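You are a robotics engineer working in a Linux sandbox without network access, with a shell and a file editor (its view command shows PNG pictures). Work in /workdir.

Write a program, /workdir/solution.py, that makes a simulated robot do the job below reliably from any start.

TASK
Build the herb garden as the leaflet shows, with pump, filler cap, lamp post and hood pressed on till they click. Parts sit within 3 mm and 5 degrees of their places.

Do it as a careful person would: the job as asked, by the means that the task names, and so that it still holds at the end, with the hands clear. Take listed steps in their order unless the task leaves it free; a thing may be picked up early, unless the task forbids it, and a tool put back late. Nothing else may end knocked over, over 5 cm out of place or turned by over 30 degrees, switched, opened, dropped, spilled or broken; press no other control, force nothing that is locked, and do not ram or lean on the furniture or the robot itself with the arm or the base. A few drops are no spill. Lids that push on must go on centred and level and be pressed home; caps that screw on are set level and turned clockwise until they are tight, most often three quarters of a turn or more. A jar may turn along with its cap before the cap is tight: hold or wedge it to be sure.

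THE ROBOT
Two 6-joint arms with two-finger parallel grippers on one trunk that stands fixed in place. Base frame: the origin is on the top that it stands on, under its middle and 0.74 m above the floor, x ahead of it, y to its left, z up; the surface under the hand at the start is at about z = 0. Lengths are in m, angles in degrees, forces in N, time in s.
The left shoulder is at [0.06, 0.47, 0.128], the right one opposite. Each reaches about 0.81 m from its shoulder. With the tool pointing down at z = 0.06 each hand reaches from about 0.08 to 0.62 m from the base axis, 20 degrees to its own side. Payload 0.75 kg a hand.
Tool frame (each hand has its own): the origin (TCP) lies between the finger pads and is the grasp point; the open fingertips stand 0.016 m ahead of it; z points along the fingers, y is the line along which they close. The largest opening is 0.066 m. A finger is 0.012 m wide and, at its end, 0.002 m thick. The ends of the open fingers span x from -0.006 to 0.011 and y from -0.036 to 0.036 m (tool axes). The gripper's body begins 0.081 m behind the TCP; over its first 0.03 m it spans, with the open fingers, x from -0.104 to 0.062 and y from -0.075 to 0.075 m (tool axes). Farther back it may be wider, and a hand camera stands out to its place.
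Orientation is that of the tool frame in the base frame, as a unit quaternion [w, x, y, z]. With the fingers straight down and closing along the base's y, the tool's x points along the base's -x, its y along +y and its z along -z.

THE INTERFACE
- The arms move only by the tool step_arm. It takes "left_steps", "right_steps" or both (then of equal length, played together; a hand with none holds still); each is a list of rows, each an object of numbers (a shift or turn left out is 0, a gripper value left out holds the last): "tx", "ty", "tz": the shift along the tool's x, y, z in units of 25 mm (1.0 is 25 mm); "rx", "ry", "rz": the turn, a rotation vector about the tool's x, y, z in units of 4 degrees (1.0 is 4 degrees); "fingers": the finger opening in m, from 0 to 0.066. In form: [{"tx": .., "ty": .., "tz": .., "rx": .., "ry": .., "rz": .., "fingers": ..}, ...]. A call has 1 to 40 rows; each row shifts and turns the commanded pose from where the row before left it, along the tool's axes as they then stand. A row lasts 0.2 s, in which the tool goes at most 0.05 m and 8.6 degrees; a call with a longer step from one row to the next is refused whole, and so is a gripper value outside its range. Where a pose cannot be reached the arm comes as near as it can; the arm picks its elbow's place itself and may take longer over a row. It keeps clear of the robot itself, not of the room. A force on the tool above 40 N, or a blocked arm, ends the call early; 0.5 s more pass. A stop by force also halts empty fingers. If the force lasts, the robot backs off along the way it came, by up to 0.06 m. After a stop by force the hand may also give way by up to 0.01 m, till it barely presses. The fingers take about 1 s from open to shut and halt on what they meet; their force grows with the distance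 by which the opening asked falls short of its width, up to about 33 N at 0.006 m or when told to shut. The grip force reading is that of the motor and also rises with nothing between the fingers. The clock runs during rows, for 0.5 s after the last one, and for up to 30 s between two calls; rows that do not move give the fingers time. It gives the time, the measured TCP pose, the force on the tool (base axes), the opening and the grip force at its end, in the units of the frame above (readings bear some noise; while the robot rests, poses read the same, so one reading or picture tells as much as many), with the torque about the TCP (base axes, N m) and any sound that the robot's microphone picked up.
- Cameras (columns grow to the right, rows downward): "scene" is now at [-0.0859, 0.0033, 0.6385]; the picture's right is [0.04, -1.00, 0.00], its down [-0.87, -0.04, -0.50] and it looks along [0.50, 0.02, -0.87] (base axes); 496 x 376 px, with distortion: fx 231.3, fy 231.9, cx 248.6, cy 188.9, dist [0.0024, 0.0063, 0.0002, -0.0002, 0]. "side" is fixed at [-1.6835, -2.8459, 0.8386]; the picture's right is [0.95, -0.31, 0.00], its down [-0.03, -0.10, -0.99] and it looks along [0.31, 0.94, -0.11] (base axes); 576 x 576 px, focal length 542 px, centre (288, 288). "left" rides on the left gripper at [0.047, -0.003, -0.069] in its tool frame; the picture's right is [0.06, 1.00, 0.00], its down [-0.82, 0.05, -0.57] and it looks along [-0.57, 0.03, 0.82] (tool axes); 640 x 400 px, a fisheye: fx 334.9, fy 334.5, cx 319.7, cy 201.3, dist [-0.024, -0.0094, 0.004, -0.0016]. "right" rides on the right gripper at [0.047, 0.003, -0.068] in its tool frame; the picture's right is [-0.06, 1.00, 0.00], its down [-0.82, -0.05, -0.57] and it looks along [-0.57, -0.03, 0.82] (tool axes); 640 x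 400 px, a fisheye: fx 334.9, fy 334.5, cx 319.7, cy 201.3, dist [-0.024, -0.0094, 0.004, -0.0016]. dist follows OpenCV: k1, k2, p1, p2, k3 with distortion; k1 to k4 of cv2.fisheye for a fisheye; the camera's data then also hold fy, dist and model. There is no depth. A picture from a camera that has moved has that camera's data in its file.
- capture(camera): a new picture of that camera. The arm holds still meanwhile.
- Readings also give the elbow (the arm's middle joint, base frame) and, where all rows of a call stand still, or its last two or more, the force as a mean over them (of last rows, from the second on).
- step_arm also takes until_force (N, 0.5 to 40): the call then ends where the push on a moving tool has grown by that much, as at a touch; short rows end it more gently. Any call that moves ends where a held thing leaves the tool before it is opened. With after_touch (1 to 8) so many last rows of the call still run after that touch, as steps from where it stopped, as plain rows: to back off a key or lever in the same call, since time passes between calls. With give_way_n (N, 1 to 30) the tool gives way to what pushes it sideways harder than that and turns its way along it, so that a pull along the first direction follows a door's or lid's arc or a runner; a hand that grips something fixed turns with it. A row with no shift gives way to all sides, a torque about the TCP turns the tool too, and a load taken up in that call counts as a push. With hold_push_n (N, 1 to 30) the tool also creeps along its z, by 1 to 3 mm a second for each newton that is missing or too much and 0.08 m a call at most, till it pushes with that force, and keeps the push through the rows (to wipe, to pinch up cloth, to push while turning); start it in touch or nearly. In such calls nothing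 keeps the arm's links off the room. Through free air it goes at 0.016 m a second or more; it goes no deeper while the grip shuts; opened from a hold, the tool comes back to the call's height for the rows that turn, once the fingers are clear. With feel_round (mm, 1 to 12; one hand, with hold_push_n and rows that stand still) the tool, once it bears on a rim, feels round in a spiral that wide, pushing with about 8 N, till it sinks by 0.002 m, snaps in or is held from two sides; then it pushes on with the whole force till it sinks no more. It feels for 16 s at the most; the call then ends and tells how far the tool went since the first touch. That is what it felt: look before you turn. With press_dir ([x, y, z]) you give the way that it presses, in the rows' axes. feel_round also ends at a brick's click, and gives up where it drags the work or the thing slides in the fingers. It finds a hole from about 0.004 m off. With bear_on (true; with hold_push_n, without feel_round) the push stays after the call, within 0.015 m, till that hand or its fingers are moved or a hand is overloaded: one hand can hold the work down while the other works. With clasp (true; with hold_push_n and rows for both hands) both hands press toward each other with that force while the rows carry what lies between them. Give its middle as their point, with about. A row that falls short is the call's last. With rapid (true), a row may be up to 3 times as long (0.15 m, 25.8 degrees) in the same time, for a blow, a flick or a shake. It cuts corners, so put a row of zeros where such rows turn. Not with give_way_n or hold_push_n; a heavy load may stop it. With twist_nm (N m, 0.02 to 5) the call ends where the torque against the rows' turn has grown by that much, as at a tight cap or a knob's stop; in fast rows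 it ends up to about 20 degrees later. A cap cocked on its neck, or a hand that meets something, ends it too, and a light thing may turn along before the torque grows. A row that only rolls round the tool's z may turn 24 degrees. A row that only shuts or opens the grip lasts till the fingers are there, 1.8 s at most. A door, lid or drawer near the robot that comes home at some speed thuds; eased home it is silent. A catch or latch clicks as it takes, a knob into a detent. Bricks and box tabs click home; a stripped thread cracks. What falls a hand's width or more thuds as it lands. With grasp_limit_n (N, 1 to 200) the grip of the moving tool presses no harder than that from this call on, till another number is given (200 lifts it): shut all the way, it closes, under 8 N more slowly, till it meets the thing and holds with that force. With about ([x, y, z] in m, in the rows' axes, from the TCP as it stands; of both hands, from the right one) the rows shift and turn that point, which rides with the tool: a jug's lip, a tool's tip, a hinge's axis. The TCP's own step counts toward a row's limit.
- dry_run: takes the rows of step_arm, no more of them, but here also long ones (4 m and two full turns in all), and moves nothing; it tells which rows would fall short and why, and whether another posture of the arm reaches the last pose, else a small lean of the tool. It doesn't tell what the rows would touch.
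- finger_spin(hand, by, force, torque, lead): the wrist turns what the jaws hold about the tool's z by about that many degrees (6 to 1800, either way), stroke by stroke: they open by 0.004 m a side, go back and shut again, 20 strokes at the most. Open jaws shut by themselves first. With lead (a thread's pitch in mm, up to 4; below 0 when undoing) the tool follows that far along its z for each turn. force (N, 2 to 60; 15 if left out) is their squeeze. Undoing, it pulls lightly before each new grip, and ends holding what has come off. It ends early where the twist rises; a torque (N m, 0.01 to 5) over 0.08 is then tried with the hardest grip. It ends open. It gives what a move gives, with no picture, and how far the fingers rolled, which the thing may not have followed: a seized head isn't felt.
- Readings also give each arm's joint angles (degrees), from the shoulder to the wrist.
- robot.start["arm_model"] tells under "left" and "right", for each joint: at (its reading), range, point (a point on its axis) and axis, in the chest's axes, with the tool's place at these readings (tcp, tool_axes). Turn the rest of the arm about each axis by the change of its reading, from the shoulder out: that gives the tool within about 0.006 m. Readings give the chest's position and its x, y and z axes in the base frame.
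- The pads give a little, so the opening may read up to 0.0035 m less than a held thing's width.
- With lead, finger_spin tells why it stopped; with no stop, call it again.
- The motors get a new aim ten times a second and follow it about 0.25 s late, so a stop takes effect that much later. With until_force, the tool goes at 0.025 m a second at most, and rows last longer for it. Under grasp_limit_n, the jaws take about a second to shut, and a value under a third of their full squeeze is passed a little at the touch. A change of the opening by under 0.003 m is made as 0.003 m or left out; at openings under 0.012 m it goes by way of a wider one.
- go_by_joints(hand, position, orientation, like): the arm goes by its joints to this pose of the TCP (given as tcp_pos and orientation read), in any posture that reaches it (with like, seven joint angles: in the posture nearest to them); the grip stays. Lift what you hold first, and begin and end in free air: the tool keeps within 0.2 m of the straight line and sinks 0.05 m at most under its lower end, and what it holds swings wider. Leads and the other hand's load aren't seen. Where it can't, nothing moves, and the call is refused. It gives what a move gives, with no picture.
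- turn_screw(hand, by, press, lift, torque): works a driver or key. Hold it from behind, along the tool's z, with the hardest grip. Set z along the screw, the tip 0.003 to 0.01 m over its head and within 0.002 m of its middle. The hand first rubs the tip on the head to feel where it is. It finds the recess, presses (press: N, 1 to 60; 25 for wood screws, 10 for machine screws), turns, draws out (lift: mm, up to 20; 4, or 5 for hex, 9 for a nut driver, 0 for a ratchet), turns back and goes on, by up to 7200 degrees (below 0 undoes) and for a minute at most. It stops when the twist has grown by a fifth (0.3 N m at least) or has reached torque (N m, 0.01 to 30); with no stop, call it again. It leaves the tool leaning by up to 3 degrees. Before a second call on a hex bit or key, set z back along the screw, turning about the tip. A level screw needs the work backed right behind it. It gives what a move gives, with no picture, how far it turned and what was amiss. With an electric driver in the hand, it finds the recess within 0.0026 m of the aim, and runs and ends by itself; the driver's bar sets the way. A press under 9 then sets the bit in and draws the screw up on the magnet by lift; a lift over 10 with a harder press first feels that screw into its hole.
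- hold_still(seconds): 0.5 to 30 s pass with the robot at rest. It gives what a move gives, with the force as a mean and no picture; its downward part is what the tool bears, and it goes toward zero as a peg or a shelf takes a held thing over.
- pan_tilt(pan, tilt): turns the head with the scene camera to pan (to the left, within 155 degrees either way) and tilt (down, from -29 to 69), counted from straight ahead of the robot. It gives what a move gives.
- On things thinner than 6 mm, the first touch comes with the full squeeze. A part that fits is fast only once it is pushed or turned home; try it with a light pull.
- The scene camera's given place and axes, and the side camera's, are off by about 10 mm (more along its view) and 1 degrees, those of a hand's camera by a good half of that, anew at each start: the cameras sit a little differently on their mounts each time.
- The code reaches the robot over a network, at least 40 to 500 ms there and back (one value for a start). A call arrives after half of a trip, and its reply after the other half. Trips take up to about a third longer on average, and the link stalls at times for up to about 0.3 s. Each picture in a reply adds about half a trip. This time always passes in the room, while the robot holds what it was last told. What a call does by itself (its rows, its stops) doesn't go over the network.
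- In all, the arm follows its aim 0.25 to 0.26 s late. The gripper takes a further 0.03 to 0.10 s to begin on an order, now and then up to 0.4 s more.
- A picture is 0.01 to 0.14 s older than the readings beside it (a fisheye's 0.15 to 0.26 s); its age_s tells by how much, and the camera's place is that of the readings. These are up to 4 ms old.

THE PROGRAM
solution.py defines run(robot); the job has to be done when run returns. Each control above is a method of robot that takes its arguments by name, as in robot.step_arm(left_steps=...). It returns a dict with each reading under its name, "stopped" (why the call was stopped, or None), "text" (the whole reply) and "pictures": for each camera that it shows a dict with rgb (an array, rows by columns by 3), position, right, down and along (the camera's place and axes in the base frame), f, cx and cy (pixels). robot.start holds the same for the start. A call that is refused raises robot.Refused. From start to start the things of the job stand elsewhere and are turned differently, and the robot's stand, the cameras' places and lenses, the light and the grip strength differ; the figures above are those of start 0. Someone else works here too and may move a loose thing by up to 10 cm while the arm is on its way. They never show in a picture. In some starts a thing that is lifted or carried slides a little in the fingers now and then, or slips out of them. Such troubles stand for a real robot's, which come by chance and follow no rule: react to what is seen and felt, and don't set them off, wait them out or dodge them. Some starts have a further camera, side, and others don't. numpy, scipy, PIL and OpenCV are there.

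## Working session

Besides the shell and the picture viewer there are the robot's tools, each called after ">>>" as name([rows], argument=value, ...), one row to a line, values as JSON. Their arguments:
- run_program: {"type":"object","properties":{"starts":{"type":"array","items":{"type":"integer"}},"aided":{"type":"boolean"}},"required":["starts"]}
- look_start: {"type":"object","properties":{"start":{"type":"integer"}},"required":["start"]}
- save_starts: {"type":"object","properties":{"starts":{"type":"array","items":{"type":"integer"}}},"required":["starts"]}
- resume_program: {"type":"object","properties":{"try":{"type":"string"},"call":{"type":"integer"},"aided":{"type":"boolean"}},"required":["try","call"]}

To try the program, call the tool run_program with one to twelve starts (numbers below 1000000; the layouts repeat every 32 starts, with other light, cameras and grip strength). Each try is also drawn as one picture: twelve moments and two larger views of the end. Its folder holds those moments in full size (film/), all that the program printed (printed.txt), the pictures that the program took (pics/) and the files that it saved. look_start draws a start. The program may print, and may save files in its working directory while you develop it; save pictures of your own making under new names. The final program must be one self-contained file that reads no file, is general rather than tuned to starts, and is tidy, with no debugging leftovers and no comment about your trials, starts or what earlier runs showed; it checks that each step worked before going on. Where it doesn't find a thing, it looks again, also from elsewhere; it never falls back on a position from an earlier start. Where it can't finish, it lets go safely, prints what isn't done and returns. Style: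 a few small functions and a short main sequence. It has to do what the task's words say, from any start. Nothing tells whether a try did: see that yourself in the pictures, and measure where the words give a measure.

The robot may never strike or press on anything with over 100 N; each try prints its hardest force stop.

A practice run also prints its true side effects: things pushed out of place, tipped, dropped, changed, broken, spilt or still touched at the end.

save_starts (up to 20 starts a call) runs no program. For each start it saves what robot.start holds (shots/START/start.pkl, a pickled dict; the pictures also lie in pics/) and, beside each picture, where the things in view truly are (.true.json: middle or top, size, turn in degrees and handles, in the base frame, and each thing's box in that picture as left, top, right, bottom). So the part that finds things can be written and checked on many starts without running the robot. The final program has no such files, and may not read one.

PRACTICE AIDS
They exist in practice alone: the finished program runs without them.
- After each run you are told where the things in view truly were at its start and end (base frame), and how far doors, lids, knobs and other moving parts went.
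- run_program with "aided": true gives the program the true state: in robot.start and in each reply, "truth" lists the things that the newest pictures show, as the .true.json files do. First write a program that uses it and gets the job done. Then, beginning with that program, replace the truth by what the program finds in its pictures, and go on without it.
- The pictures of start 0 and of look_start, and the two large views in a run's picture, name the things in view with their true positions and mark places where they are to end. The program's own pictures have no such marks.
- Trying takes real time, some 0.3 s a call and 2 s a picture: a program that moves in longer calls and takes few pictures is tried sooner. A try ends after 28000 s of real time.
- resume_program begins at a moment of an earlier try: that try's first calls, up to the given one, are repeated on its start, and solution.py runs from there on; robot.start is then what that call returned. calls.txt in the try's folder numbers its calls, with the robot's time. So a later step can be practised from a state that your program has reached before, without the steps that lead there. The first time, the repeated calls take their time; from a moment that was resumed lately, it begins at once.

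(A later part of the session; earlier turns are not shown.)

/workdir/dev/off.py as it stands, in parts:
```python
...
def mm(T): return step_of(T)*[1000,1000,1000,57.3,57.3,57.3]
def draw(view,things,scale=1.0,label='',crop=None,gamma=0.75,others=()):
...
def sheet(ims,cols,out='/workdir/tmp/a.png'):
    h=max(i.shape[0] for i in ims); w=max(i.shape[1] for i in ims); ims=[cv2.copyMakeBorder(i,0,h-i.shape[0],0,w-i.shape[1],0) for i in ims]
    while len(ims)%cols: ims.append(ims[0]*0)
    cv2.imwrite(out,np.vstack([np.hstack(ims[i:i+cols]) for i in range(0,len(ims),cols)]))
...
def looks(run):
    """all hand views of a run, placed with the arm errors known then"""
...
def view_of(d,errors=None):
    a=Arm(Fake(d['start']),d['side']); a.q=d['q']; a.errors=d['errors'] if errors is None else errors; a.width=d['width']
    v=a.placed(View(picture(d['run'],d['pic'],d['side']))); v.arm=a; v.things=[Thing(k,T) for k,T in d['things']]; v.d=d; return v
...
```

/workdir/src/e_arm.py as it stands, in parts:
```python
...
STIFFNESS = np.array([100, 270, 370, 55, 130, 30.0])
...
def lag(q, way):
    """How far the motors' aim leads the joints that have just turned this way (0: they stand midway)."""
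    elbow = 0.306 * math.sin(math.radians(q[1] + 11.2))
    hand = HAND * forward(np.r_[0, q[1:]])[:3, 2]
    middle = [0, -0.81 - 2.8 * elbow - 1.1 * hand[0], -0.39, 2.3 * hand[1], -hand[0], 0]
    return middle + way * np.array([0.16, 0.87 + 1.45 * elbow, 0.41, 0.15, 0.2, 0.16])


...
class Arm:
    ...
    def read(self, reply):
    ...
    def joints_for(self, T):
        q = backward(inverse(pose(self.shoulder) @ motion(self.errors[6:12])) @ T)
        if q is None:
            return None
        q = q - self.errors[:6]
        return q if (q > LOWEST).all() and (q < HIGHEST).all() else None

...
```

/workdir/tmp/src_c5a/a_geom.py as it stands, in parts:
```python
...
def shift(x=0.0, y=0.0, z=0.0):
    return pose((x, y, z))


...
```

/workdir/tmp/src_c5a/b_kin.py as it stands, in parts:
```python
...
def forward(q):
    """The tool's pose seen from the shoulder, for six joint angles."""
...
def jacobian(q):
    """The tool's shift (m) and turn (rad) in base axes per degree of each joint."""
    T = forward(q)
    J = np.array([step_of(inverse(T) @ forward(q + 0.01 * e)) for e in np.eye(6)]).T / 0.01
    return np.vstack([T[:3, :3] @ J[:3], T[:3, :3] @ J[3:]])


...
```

```bash
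cd /workdir; dev/seg 016_start49 556 600 | head -24; python - <<'E'
exec(open('/workdir/dev/off.py').read())
ims=[]
for run,ns in (('016_start36',(593,595,609)),('016_start53',(502,506,516))):
    L=looks(run)
    for n in ns:
        v=view_of(L[n]); ts=[t for t in v.things if t.kind in('tank','post','deck')]; ims.append(draw(v,ts,2,str(n),others=v.things)[0:520,340:980])
sheet(ims,3)
E
```

```text
556 above [-1.93 0.19 29.09]
557 lower 6.05 [-1.95 0.25 6.47] [0.2 0.1 0.7]
558 lower 0.0 [-1.84 0.29 -0.09] [0.1 1.3 1.3]
559 lower 8.45 [-1.78 0.49 8.82] [-0.5 -0.1 -0.2]
560 lower 0.0 [-1.6 0.65 7.75] [-1.3 0.3 7.]
561 press 6.0 [-17.62 3.19 6.56] [1. -1.9 7.4] 0
562 press 12.0 [-17.99 3.31 6.26] [0.9 -1. 12.1] 0
563 press 18.0 [-18.97 3.1 5.52] [-0.1 0.8 19.] 0
564 press 24.0 [-21.95 3.67 2.6] [-3.3 1. 24.2] 0
565 press 30.0 [-24.62 4.24 0.69] [-3.7 -0.9 28.4] 0
569 see post 0.16 245 [4.3 2.35 0.1]
569 off seat post 0.0 -0.0 0.0 False
570 >> step_arm {} heard: thud
583 stock post [365.17 11.78 202.22] 5 0.17 1462 [-0.5 1.49 2.31]
583 look_for post 6 ['post']
```

View /workdir/tmp/a.png

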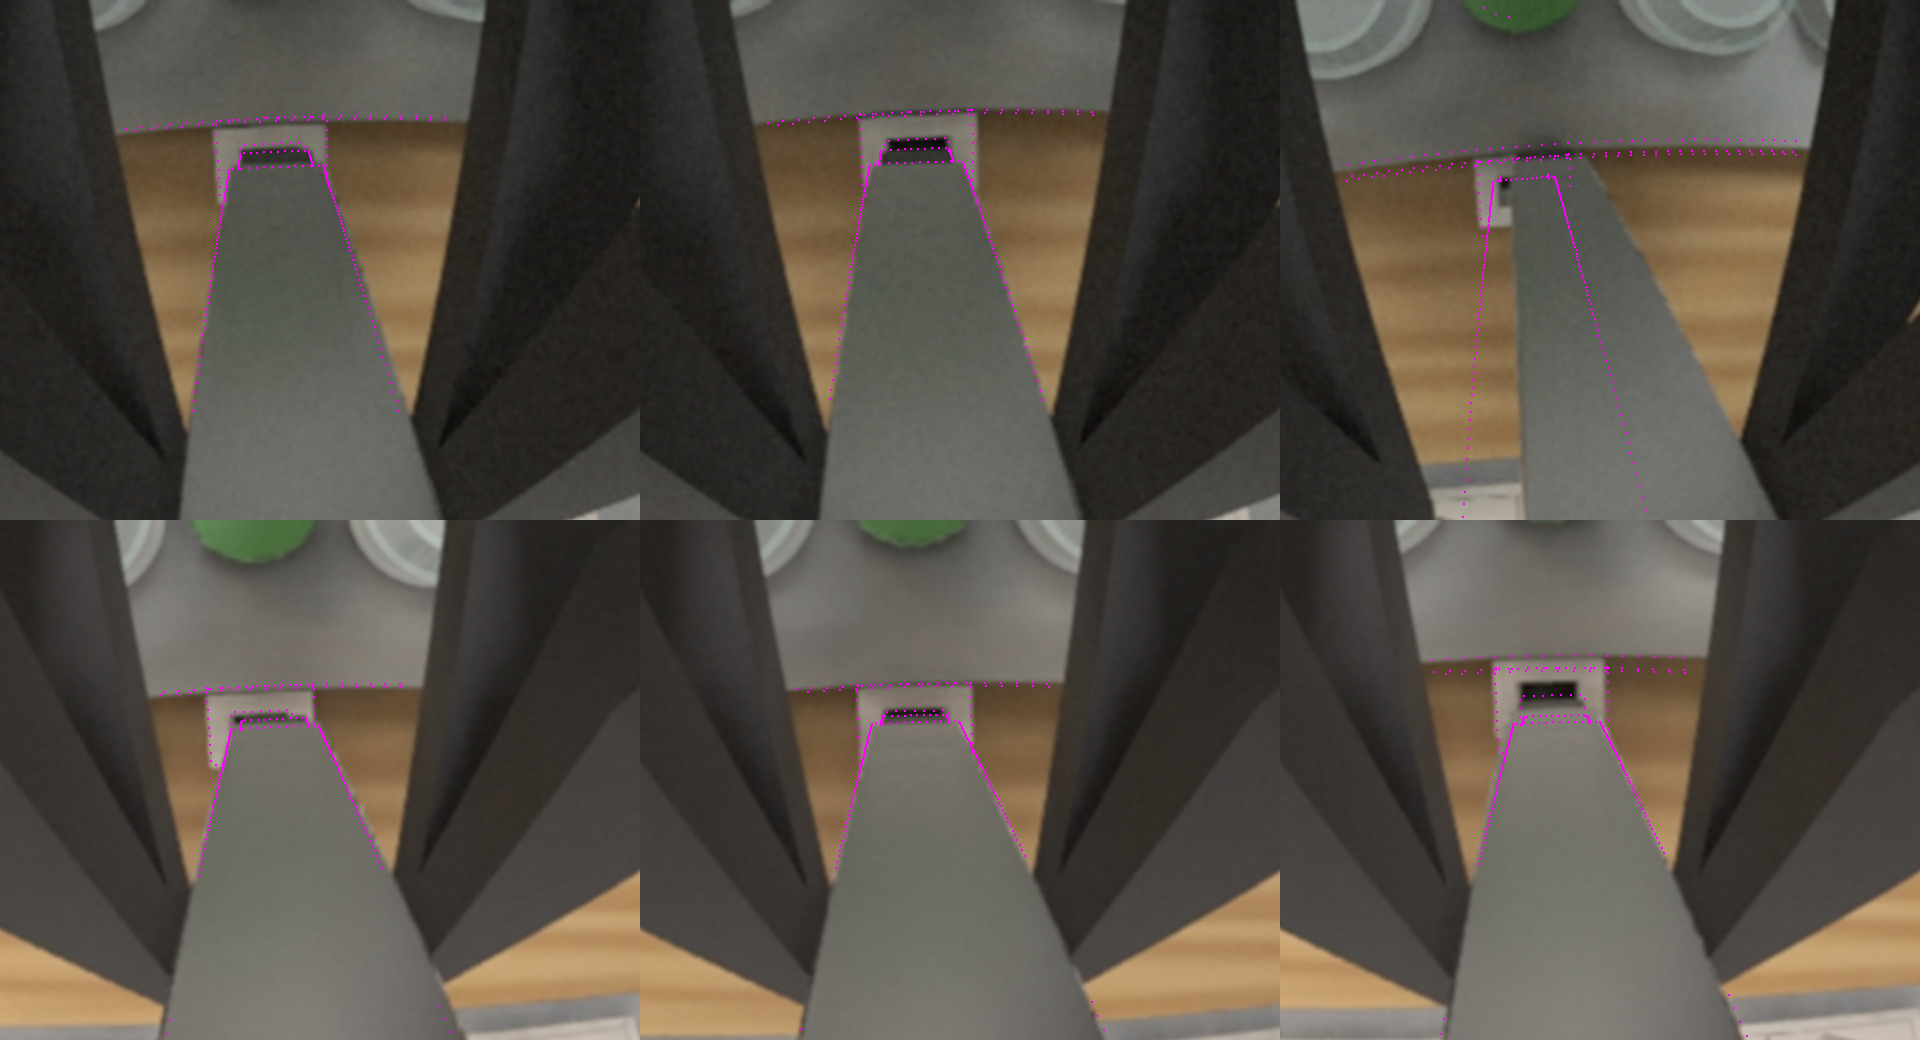

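```bash
cd /workdir; python - <<'E'
exec(open('/workdir/dev/off.py').read())
for run,n in (('016_start36',595),('016_start49',550),('016_start53',506),('013',83)):
    L=looks(run); v=view_of(L[n]); a=v.arm; T=shift(z=-0.03)@a.tool; q=a.joints_for(T)
    print(run,'q',a.q,q,'err',a.errors[:6])
    way=np.sign(q-a.q); base=q+lag(q,way)
    for force in (6,18,30):
        lead = -force * np.degrees(np.degrees(jacobian(q)[2])) / STIFFNESS
        aim=q+lag(q,np.clip(lead/0.3,-1,1))+lead
        print('  ',force,lead,(forward(aim)-forward(base))[:3,3]*1000,way)
    print('  held',mm(a.held) , 'post tilt', [mm(t.pose) for t in v.things if t.kind=='post'])
E
ls runs/016_start36/film
```

```text
016_start36 q [ 81.1   24.89  76.35 -70.29  77.26 -84.21] [ 81.09  26.39  79.81 -71.36  75.68 -79.39] err [ 0.35 -0.04  0.38 -0.67  0.76  2.48]
   6 [-0.    0.64  0.3   1.1  -0.1  -0.  ] [ -2.99  -0.26 -11.56] [-1.  1.  1. -1. -1.  1.]
   18 [-0.    1.93  0.89  3.31 -0.31 -0.  ] [ -6.05  -1.13 -33.01] [-1.  1.  1. -1. -1.  1.]
   30 [-0.    3.21  1.48  5.51 -0.51 -0.  ] [ -9.47  -3.2  -54.05] [-1.  1.  1. -1. -1.  1.]
  held [0. 0. 0. 0. 0. 0.] post tilt [array([339.32,  -8.58, 103.05,   0.08,  -0.27,  -0.2 ])]
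016_start49 q [ 80.7   25.37  76.67 -71.19  76.69 -83.82] [ 80.69  26.89  80.1  -72.34  75.12 -78.99] err [ 0.28 -0.16 -0.2   0.15  0.42  2.32]
   6 [ 0.    0.65  0.3   1.1  -0.11 -0.  ] [ -2.94  -0.32 -11.63] [-1.  1.  1. -1. -1.  1.]
   18 [ 0.    1.94  0.89  3.3  -0.33 -0.  ] [ -5.93  -1.34 -33.22] [-1.  1.  1. -1. -1.  1.]
   30 [ 0.    3.23  1.48  5.5  -0.55 -0.  ] [ -9.27  -3.56 -54.39] [-1.  1.  1. -1. -1.  1.]
  held [0. 0. 0. 0. 0. 0.] post tilt [array([360.95,  11.82,  99.88,   0.32,   0.15,   0.27])]
016_start53 q [ 80.31  24.08  74.52 -62.1   74.31 -84.91] [ 80.3   25.32  78.37 -63.3   72.02 -80.21] err [ 0.2  -0.12  0.24 -0.63  2.08 -2.04]
   6 [-0.    0.65  0.31  1.03 -0.05 -0.  ] [ -3.42  -0.37 -11.42] [-1.  1.  1. -1. -1.  1.]
   18 [-0.    1.96  0.92  3.1  -0.14 -0.  ] [ -7.08  -1.47 -32.45] [-1.  1.  1. -1. -1.  1.]
   30 [-0.    3.27  1.54  5.16 -0.24 -0.  ] [-11.08  -3.34 -53.19] [-1.  1.  1. -1. -1.  1.]
  held [0. 0. 0. 0. 0. 0.] post tilt [array([341.6 ,  21.19,  94.65,   0.02,  -0.14,   0.28])]
013 q [ 81.84  24.95  77.43 -70.04  75.77 -79.2 ] [ 81.84  26.51  80.8  -71.09  74.18 -74.41] err [-0.52 -0.12  0.01 -0.66  2.38 -1.95]
   6 [ 0.    0.65  0.3   1.09 -0.11 -0.  ] [ -3.01  -0.48 -11.53] [-1.  1.  1. -1. -1.  1.]
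   18 [ 0.    1.94  0.89  3.26 -0.32 -0.  ] [ -6.12  -1.71 -32.91] [-1.  1.  1. -1. -1.  1.]
   30 [ 0.    3.23  1.49  5.43 -0.53 -0.  ] [ -9.53  -4.15 -53.87] [-1.  1.  1. -1. -1.  1.]
  held [0. 0. 0. 0. 0. 0.] post tilt [array([321.07,  -6.15,  96.25,  -0.1 ,   0.03,  -0.89])]
00_0s.png
01_35s.png
02_91s.png
03_136s.png
04_236s.png
05_373s.png
06_518s.png
07_791s.png
08_926s.png
09_1082s.png
10_1334s.png
11_1503s.png
```

```bash
cd /workdir; wc -l src/*.py; ls dev runs
```

```text
   69 src/a_geom.py
   54 src/b_kin.py
  275 src/c_view.py
   70 src/d_parts.py
  221 src/e_arm.py
  284 src/f_plan.py
  278 src/g_find.py
  161 src/h_job.py
  254 src/i_work.py
   77 src/j_main.py
 1743 total
dev:
aid.py
ba.py
ba2.py
build.sh
c1.py
c2.py
cov.py
crops.py
e1.py
e2.py
e3.py
ed.py
f1.py
f2.py
f3.py
f4.py
fingfit.py
h1.py
h2.py
h3.py
head.py
k1.py
k2.py
kin0.py
lg
lib0.py
lib1.py
m1.py
m10.py
m11.py
m2.py
m3.py
m4.py
m5.py
m6.py
m7.py
m8.py
m9.py
mk
mod0.py
mont.py
off.py
p1.py
p2.py
p3.py
p4.py
p5.py
p6.py
p7.py
p8.py
q1.py
q2.py
r.py
seg
show.py
sim.py
t1.py
t2.py
t3.py
t4.py
vis0.py
x1.py
x2.py
x3.py
x4.py
x5.py

runs:
003_start0
004_start0
004_start16
004_start4
005_start0
005_start16
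005_start4
006_start4
007_start21
007_start4
008_start21
009_start21
009_start28
009_start4
009_start8
010_start4
011_start4
012_start21
012_start4
013_start21
014_start21
015_start21
016_start32
016_start36
016_start40
016_start42
016_start49
016_start52
016_start53
016_start60
```

```bash
cd /workdir; cat src/a_geom.py src/b_kin.py src/c_view.py
```

```text
import math
import re
from collections import namedtuple
from functools import lru_cache

import numpy as np
import cv2
from scipy.ndimage import gaussian_filter
from scipy.spatial.transform import Rotation

X, Y, Z = np.eye(3)


# ---------------------------------------------------------------- poses

def unit(v):
    v = np.asarray(v, float)
    return v / (np.linalg.norm(v, axis=-1, keepdims=True) + 1e-12)


def pose(position=(0, 0, 0), axes=None):
    T = np.eye(4)
    T[:3, 3] = position
    if axes is not None:
        T[:3, :3] = axes
    return T


def shift(x=0.0, y=0.0, z=0.0):
    return pose((x, y, z))


def turn(axis, degrees):
    k = unit(axis)
    K = np.array([[0, -k[2], k[1]], [k[2], 0, -k[0]], [-k[1], k[0], 0]])
    a = np.radians(degrees)
    return pose(axes=np.eye(3) + np.sin(a) * K + (1 - np.cos(a)) * K @ K)


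def inverse(T):
    return pose(-T[:3, :3].T @ T[:3, 3], T[:3, :3].T)


def apply(T, points):
    return np.asarray(points) @ T[:3, :3].T + T[:3, 3]


def motion(step):
    """The pose for a shift (m) and a rotation vector (rad)."""
    return pose(step[:3], cv2.Rodrigues(np.array(step[3:6], float))[0])


def step_of(T):
    return np.r_[T[:3, 3], Rotation.from_matrix(T[:3, :3]).as_rotvec()]


def angle(u, v):
    return np.degrees(np.arccos(np.clip(unit(u) @ unit(v), -1, 1)))


def heading(v):
    return np.degrees(np.arctan2(v[1], v[0]))


def frame(position, z, y):
    """The pose with this z axis and its y axis as near as can be to y."""
    z = unit(z)
    y = unit(y - (y @ z) * z)
    return pose(position, np.column_stack([np.cross(y, z), y, z]))


# ---------------------------------------------------------------- arm kinematics

UPPER_ARM, FOREARM, HAND = np.array([0.0595, 0, 0.3]), 0.3, 0.2
FLANGE = np.array([[0, 0, 1.0], [0, 1, 0], [-1, 0, 0]])
LOWEST = np.array([-165, -95, 12, -160, 14, -165.0])
HIGHEST = np.array([165, 66, 168, 160, 119, 165.0])


def spin(axis, degrees):
    """The rotation matrix about axis 0, 1 or 2."""
    c, s = math.cos(math.radians(degrees)), math.sin(math.radians(degrees))
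    return np.array(([[1, 0, 0], [0, c, -s], [0, s, c]], [[c, 0, s], [0, 1, 0], [-s, 0, c]],
                     [[c, -s, 0], [s, c, 0], [0, 0, 1]])[axis])


def forward(q):
    """The tool's pose seen from the shoulder, for six joint angles."""
    R = spin(2, q[0]) @ spin(1, q[1])
    elbow = R @ UPPER_ARM
    R = R @ spin(1, q[2] - 90)
    wrist = elbow + FOREARM * R[:, 0]
    R = R @ spin(0, q[3]) @ spin(1, q[4]) @ spin(0, q[5]) @ FLANGE
    return pose(wrist + HAND * R[:, 2], R)


def backward(T):
    """The joint angles for a tool pose seen from the shoulder, or None beyond reach."""
    x, y, z = T[:3, 3] - HAND * T[:3, 2]
    out, upper = math.hypot(x, y), math.hypot(UPPER_ARM[0], UPPER_ARM[2])
    span, crank = math.hypot(out, z), math.atan2(UPPER_ARM[0], UPPER_ARM[2])
    if not 0.1 < span < upper + FOREARM:
        return None
    rise = math.atan2(z, out) + math.acos((upper ** 2 + span ** 2 - FOREARM ** 2) / (2 * upper * span))
    bend = math.acos((upper ** 2 + FOREARM ** 2 - span ** 2) / (2 * upper * FOREARM))
    q = np.degrees([math.atan2(y, x), math.pi / 2 - crank - rise, crank + math.pi - bend])
    M = (spin(2, q[0]) @ spin(1, q[1] + q[2] - 90)).T @ T[:3, :3] @ FLANGE.T
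    wrist = math.atan2(M[1, 0], -M[2, 0]), math.acos(max(-1, min(1, M[0, 0]))), math.atan2(M[0, 1], M[0, 2])
    return np.concatenate([q, np.degrees(wrist)])


def jacobian(q):
    """The tool's shift (m) and turn (rad) in base axes per degree of each joint."""
    T = forward(q)
    J = np.array([step_of(inverse(T) @ forward(q + 0.01 * e)) for e in np.eye(6)]).T / 0.01
    return np.vstack([T[:3, :3] @ J[:3], T[:3, :3] @ J[3:]])


def rows_along(path):
    """The rows of step_arm that lead the tool through these joint angles."""
    poses = [forward(q) for q in path]
    steps = [step_of(inverse(a) @ b) / ([0.025] * 3 + [np.radians(4)] * 3) for a, b in zip(poses, poses[1:])]
    return [dict(zip(('tx', 'ty', 'tz', 'rx', 'ry', 'rz'), map(float, step))) for step in steps]


# ---------------------------------------------------------------- pictures

def sample(image, uv, mode=cv2.INTER_LINEAR):
    flat = np.asarray(uv, np.float32).reshape(-1, 2)
    padded = np.vstack([flat, np.zeros((1024 - len(flat) % 1024, 2), np.float32)]).reshape(-1, 1024, 2)
    values = cv2.remap(image, padded, None, mode, borderMode=cv2.BORDER_CONSTANT)
    return values.reshape((-1,) + image.shape[2:])[:len(flat)].reshape(np.shape(uv)[:-1] + image.shape[2:])


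class View:
    """A picture with its camera's lens and pose; clear marks the pixels that show the room."""

    def __init__(self, picture):
        self.focal = np.array([picture['f'], picture.get('fy', picture['f'])])
        self.centre = np.array([picture['cx'], picture['cy']])
        self.fisheye = picture.get('model') == 'fisheye'
        self.bend = np.asarray(picture.get('dist', np.zeros(5)), float)
        self.pose = frame(picture['position'], picture['along'], np.array(picture['down'], float))
        self.image = cv2.GaussianBlur(picture['rgb'].astype(np.float32), (0, 0), 0.8)
        self.clear = np.zeros(self.image.shape[:2], np.uint8)
        self.clear[3:-3, 3:-3] = 1
        if self.fisheye:
            row, column = np.indices(self.clear.shape)
            self.clear[np.hypot(column - self.centre[0], row - self.centre[1]) > 325] = 0

    @property
    def eye(self):
        return self.pose[:3, 3]

    def project(self, points):
        local = apply(inverse(self.pose), points)
        r, k = np.hypot(local[..., 0], local[..., 1]) + 1e-12, self.bend
        if self.fisheye:
            a = np.minimum(np.arctan2(r, local[..., 2]), 1.4)
            b = a * a
            a = a * (1 + b * (k[0] + b * (k[1] + b * (k[2] + b * k[3]))))
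        else:
            a = np.minimum(r / np.maximum(local[..., 2], 1e-6), 2.2)
            a = a * (1 + a * a * (k[0] + a * a * k[1]))
        return self.centre + self.focal * local[..., :2] * (a / r)[..., None]

    def shows(self, uv):
        return sample(self.clear, uv, cv2.INTER_NEAREST) > 0

    def cover(self, outline, grow):
        """Marks what lies within this closed line of points as hidden."""
        points = np.vstack([np.linspace(a, b, 8) for a, b in zip(outline, np.roll(outline, -1, 0))])
        uv = [self.project(points).round().astype(np.int32)]
        cv2.fillPoly(self.clear, uv, 0)
        cv2.polylines(self.clear, uv, True, 0, 2 * grow)

    def edge_maps(self, blur):
        """For eight directions, how near each pixel is to an edge that runs that way."""
        gx, gy = cv2.Sobel(self.image, -1, 1, 0, scale=0.125), cv2.Sobel(self.image, -1, 0, 1, scale=0.125)
        xx, yy, xy = (gx * gx).sum(2), (gy * gy).sum(2), (gx * gy).sum(2)
        size = np.sqrt(xx + yy)
        crisp = np.clip((size - cv2.blur(size, (9, 9)) - 0.7) / 3, 0, 1) * self.clear
        way = 0.5 * np.arctan2(2 * xy, xx - yy) + np.pi / 2
        disc = cv2.getStructuringElement(cv2.MORPH_ELLIPSE, (blur | 1, blur | 1))
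        maps = [(255 * crisp * (np.abs(np.cos(way - k * np.pi / 8)) > 0.95)).astype(np.uint8) for k in range(8)]
        return np.array([cv2.blur(cv2.dilate(cv2.blur(m, (2, 2)), disc), (blur | 1, blur | 1)) for m in maps])


# ---------------------------------------------------------------- shapes

def rectangle(x0, x1, y0, y1, z):
    return np.array([[x0, y0, z], [x1, y0, z], [x1, y1, z], [x0, y1, z]]) / 1000


def circle(radius, z, x=0.0, y=0.0):
    a = np.arange(24) * np.pi / 12
    return np.c_[x + radius * np.cos(a), y + radius * np.sin(a), np.full(24, z)] / 1000


class Shape:
    """Convex solids and the edges that they show, built from sizes in millimetres."""

    def __init__(self, spacing, dark=False):
        self.spacing, self.dark = spacing / 1000, dark
        self.edges = np.zeros((0, 4, 3))
        self.sharp = np.zeros(0, bool)
        self.solids = []
        self.skin = np.zeros((0, 3))

    def edge(self, a, b, face, other_face, sharp=True):
        count = max(1, round(np.linalg.norm(b - a) / self.spacing))
        points = np.linspace(a, b, 2 * count + 1)[1::2]
        rest = np.broadcast_to([unit(b - a), face, other_face], (count, 3, 3))
        self.edges = np.concatenate([self.edges, np.concatenate([points[:, None], rest], 1)])
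        self.sharp = np.r_[self.sharp, np.full(count, sharp)]

    def mark(self, ring, face=Z):
        for a, b in zip(ring, np.roll(ring, -1, 0)):
            self.edge(a, b, face, face)
        return self

    def bore(self, ring):
        """The mouth of a hole, of which only the near side shows well."""
        for a, b in zip(ring, np.roll(ring, -1, 0)):
            self.edge(a, b, Z, unit(np.cross(Z, b - a)), sharp=False)
        return self

    def loft(self, low, high, drawn='low side high', solid=True):
        following = np.roll(np.arange(len(low)), -1)
        faces = unit(np.cross(low[following] - low, high - low))
        for i, j in enumerate(following):
            if 'low' in drawn:
                self.edge(low[i], low[j], faces[i], -Z)
            if 'high' in drawn:
                self.edge(high[i], high[j], faces[i], Z)
            if 'side' in drawn:
                self.edge(low[j], high[j], faces[i], faces[j], sharp=len(low) == 4)
        if solid:
            normals = np.vstack([faces, -Z, Z])
            self.solids.append((normals, (normals * np.vstack([low, low[0], high[0]])).sum(1)))
            for ring in np.linspace(low, high, 2 + int((high - low)[0, 2] / (4 * self.spacing))):
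                self.skin = np.vstack([self.skin, self.dots(ring)])
        return self

    def dots(self, ring):
        if len(ring) > 4:
            return ring[::2]
        return np.vstack([np.linspace(a, b, 1 + int(np.linalg.norm(b - a) / (4 * self.spacing)), endpoint=False)
                          for a, b in zip(ring, np.roll(ring, -1, 0))])

    def box(self, x0, x1, y0, y1, z0, z1, **how):
        return self.loft(rectangle(x0, x1, y0, y1, z0), rectangle(x0, x1, y0, y1, z1), **how)

    def cone(self, r0, r1, z0, z1, x=0.0, y=0.0, **how):
        return self.loft(circle(r0, z0, x, y), circle(r1, z1, x, y), **how)

    def distance(self, points):
        """How far the points are outside the shape at least; below zero inside it."""
        return np.min([(points @ normals.T - offsets).max(-1) for normals, offsets in self.solids], 0)

    def hides(self, eye, points, margin=-0.0004):
        hidden = np.zeros(len(points), bool)
        for normals, offsets in self.solids:
            rate = (points - eye) @ normals.T
            t = (offsets + margin - normals @ eye) / np.where(np.abs(rate) < 1e-12, 1e-12, rate)
            enter, leave = np.where(rate < 0, t, 0).max(1), np.where(rate >= 0, t, 1).min(1)
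            hidden |= np.minimum(leave, 1) > np.maximum(enter, 0)
        return hidden

    def seen_from(self, eye):
        """The edge points in sight, their directions, and the outward directions of those on the outline."""
        front = np.einsum('nk,njk->nj', eye - self.edges[:, 0], self.edges[:, 2:]) > 0
        outline = front[:, 0] != front[:, 1]
        chosen = np.flatnonzero(outline | (self.sharp & front.any(1)))
        chosen = chosen[~self.hides(eye, self.edges[chosen, 0])]
        edges = self.edges[chosen]
        return edges[:, 0], edges[:, 1], (edges[:, 2] + edges[:, 3]) * outline[chosen, None]


# ---------------------------------------------------------------- fitting shapes to pictures

GLOOM = 60
Fit = namedtuple('Fit', 'pose information share count')


def in_sight(view, points, others):
    """Which of these points the view shows, with other things in the way."""
    seen = view.shows(view.project(points))
    if seen.any():
        middle = points[seen].mean(0) - view.eye
        width = np.linalg.norm(points[seen] - view.eye - middle, axis=1).max()
        for other in others:
            offset = other.middle - view.eye
            along = np.clip(offset @ middle / (middle @ middle), 0, 1)
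            if np.linalg.norm(offset - along * middle) < other.radius + width:
                back = inverse(other.pose)
                seen &= ~other.shape.hides(apply(back, view.eye), apply(back, points))
    return seen


def edges_in_sight(shape, T, view, others=()):
    edges = shape.seen_from(apply(inverse(T), view.eye))
    seen = in_sight(view, apply(T, edges[0]), others)
    return [values[seen] for values in edges]


def match_edges(view, T, edges, reach, dark):
    """Per edge point: its pixels per step of the pose, the pixels to the picture's edge, and that edge's strength."""
    points, tangents, outward = edges
    across = unit(np.cross(points - apply(inverse(T), view.eye), tangents))
    uv, ahead, aside = view.project(apply(T, [points, points + 1e-4 * tangents, points + 1e-4 * across]))
    along = unit(ahead - uv)
    normal = np.c_[along[:, 1], -along[:, 0]]
    scale = ((aside - uv) * normal).sum(1) / 1e-4
    offsets = np.arange(-reach - 2.0, reach + 3)
    line = uv[:, None] + offsets[:, None] * normal[:, None]
    before, middle, after = sample(view.image, [line + k * along[:, None] for k in (-1.5, 0, 1.5)])
    profile = (before + middle + after) / 3
    slope = (profile[:, 2:] - profile[:, :-2]) / 2
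    size = np.linalg.norm(slope, axis=2)
    if dark:
        way = np.sign((outward * across).sum(1) * scale)[:, None]
        size = np.where(way == 0, size, np.maximum(way * slope.sum(2) / 3 - 2.5, size * (profile[:, 1:-1].mean(2) < GLOOM)))
    a, b, c = size[:, :-2], size[:, 1:-1], size[:, 2:]
    slant = np.linalg.norm(after - before, axis=2)[:, 2:-2] / 3
    strength = np.maximum(b - slant, 0) * (b >= a) * (b > c) * view.shows(line[:, 2:-2])
    place = offsets[2:-2] + np.clip(0.5 * (a - c) / np.minimum(a - 2 * b + c, -1e-6), -0.5, 0.5)
    best = np.arange(len(points)), np.argmax(np.minimum(strength, 10) * np.exp(-(1.3 * place / reach) ** 2), 1)
    return scale[:, None] * np.c_[across, np.cross(points, across)], place[best], strength[best]


def doubt(shifts, turns):
    """The covariance of a pose, from its standard errors in millimetres and degrees."""
    return np.diag(np.r_[np.ones(3) * shifts * 0.001, np.ones(3) * np.radians(turns)] ** 2)


def carried(covariance, T):
    """The covariance of a pose, given that of another pose T that is fixed in its frame."""
    R = T[:3, :3]
    lever = np.block([[R, np.cross(np.eye(3), T[:3, 3]) @ R], [np.zeros((3, 3)), R]])
    return lever @ covariance @ lever.T


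def fit_edges(edges_for, guess, views, covariance, reaches, dark=False):
    """The pose near the guess that lays the edges given by edges_for(pose, view) on those of the pictures."""
    T, prior = guess, np.linalg.inv(covariance)
    for reach in reaches:
        shown = [(view, edges_for(T, view)) for view in views]
        matches = [match_edges(view, T, edges, reach, dark) for view, edges in shown if len(edges[0])]
        if not matches:
            return Fit(guess, np.zeros((6, 6)), 0.0, 0)
        J, miss, strength = (np.concatenate(values) for values in zip(*matches))
        step, pull = np.zeros(6), prior @ step_of(inverse(guess) @ T)
        for _ in range(3):
            weight = 0.7 * (strength > 1.5) * np.minimum(strength / 8, 1) / (1 + ((miss - J @ step) * 4 / reach) ** 2)
            information = J.T @ (J * weight[:, None])
            step = np.linalg.solve(information + prior, J.T @ (weight * miss) - pull)
        T = T @ motion(step)
    near = np.abs(miss - J @ step) < np.clip(0.0005 * np.linalg.norm(J[:, :3], axis=1), 1.2, 2)
    return Fit(T, information, float(np.mean(near & (strength > 1.5))), len(miss))


def fit(shape, guess, views, covariance, reaches=(8, 5, 3, 2), others=()):
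    return fit_edges(lambda T, view: edges_in_sight(shape, T, view, others), guess, views, covariance, reaches,
                     shape.dark)


def edge_support(view, maps, edges, poses):
    """For many poses at once: how well these edge points lie on edges of the picture, and the share in view."""
    few = slice(None, None, 1 + len(edges[0]) // 120)
    ends = np.array([edges[0][few], edges[0][few] + 0.002 * edges[1][few]], np.float32)
    support, shown = [], []
    for some in np.array_split(np.asarray(poses, np.float32), 1 + len(poses) // 500):
        uv, ahead = view.project(ends[:, None] @ some[:, :3, :3].transpose(0, 2, 1) + some[:, None, :3, 3])
        way = np.round(np.arctan2(*(ahead - uv).T[::-1]).T * 8 / np.pi).astype(int) % 8
        seen = view.shows(uv)
        column, row = (uv.round().astype(int) * seen[..., None]).transpose(2, 0, 1)
        support.append((maps[way, row, column] * seen).mean(1) / 255)
        shown.append(seen.mean(1))
    return np.concatenate(support), np.concatenate(shown)


def scatter(T, covariance, count):
    """Poses spread round T."""
    steps = np.random.default_rng(0).normal(size=(count, 6)) @ np.linalg.cholesky(covariance).T
    poses = np.tile(np.eye(4), (count, 1, 1))
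    poses[:, :3, :3], poses[:, :3, 3] = Rotation.from_rotvec(steps[:, 3:]).as_matrix(), steps[:, :3]
    return T @ poses


def fit_from_afar(shape, guess, view, covariance, count=4000):
    """Like fit, for a guess that is too far off for the nearest edges to be the right ones."""
    poses = scatter(guess, covariance, count)
    support, shown = edge_support(view, view.edge_maps(15), shape.seen_from(apply(inverse(guess), view.eye)), poses)
    starts = poses[np.argsort(-support / (shown + 0.3))[:10]]
    fits = [fit(shape, T, [view], covariance, (24, 16, 12, 8, 5, 3)) for T in starts]
    best = max(fits, key=lambda found: found.share * found.count ** 0.3)
    return fit(shape, best.pose, [view], covariance)
```

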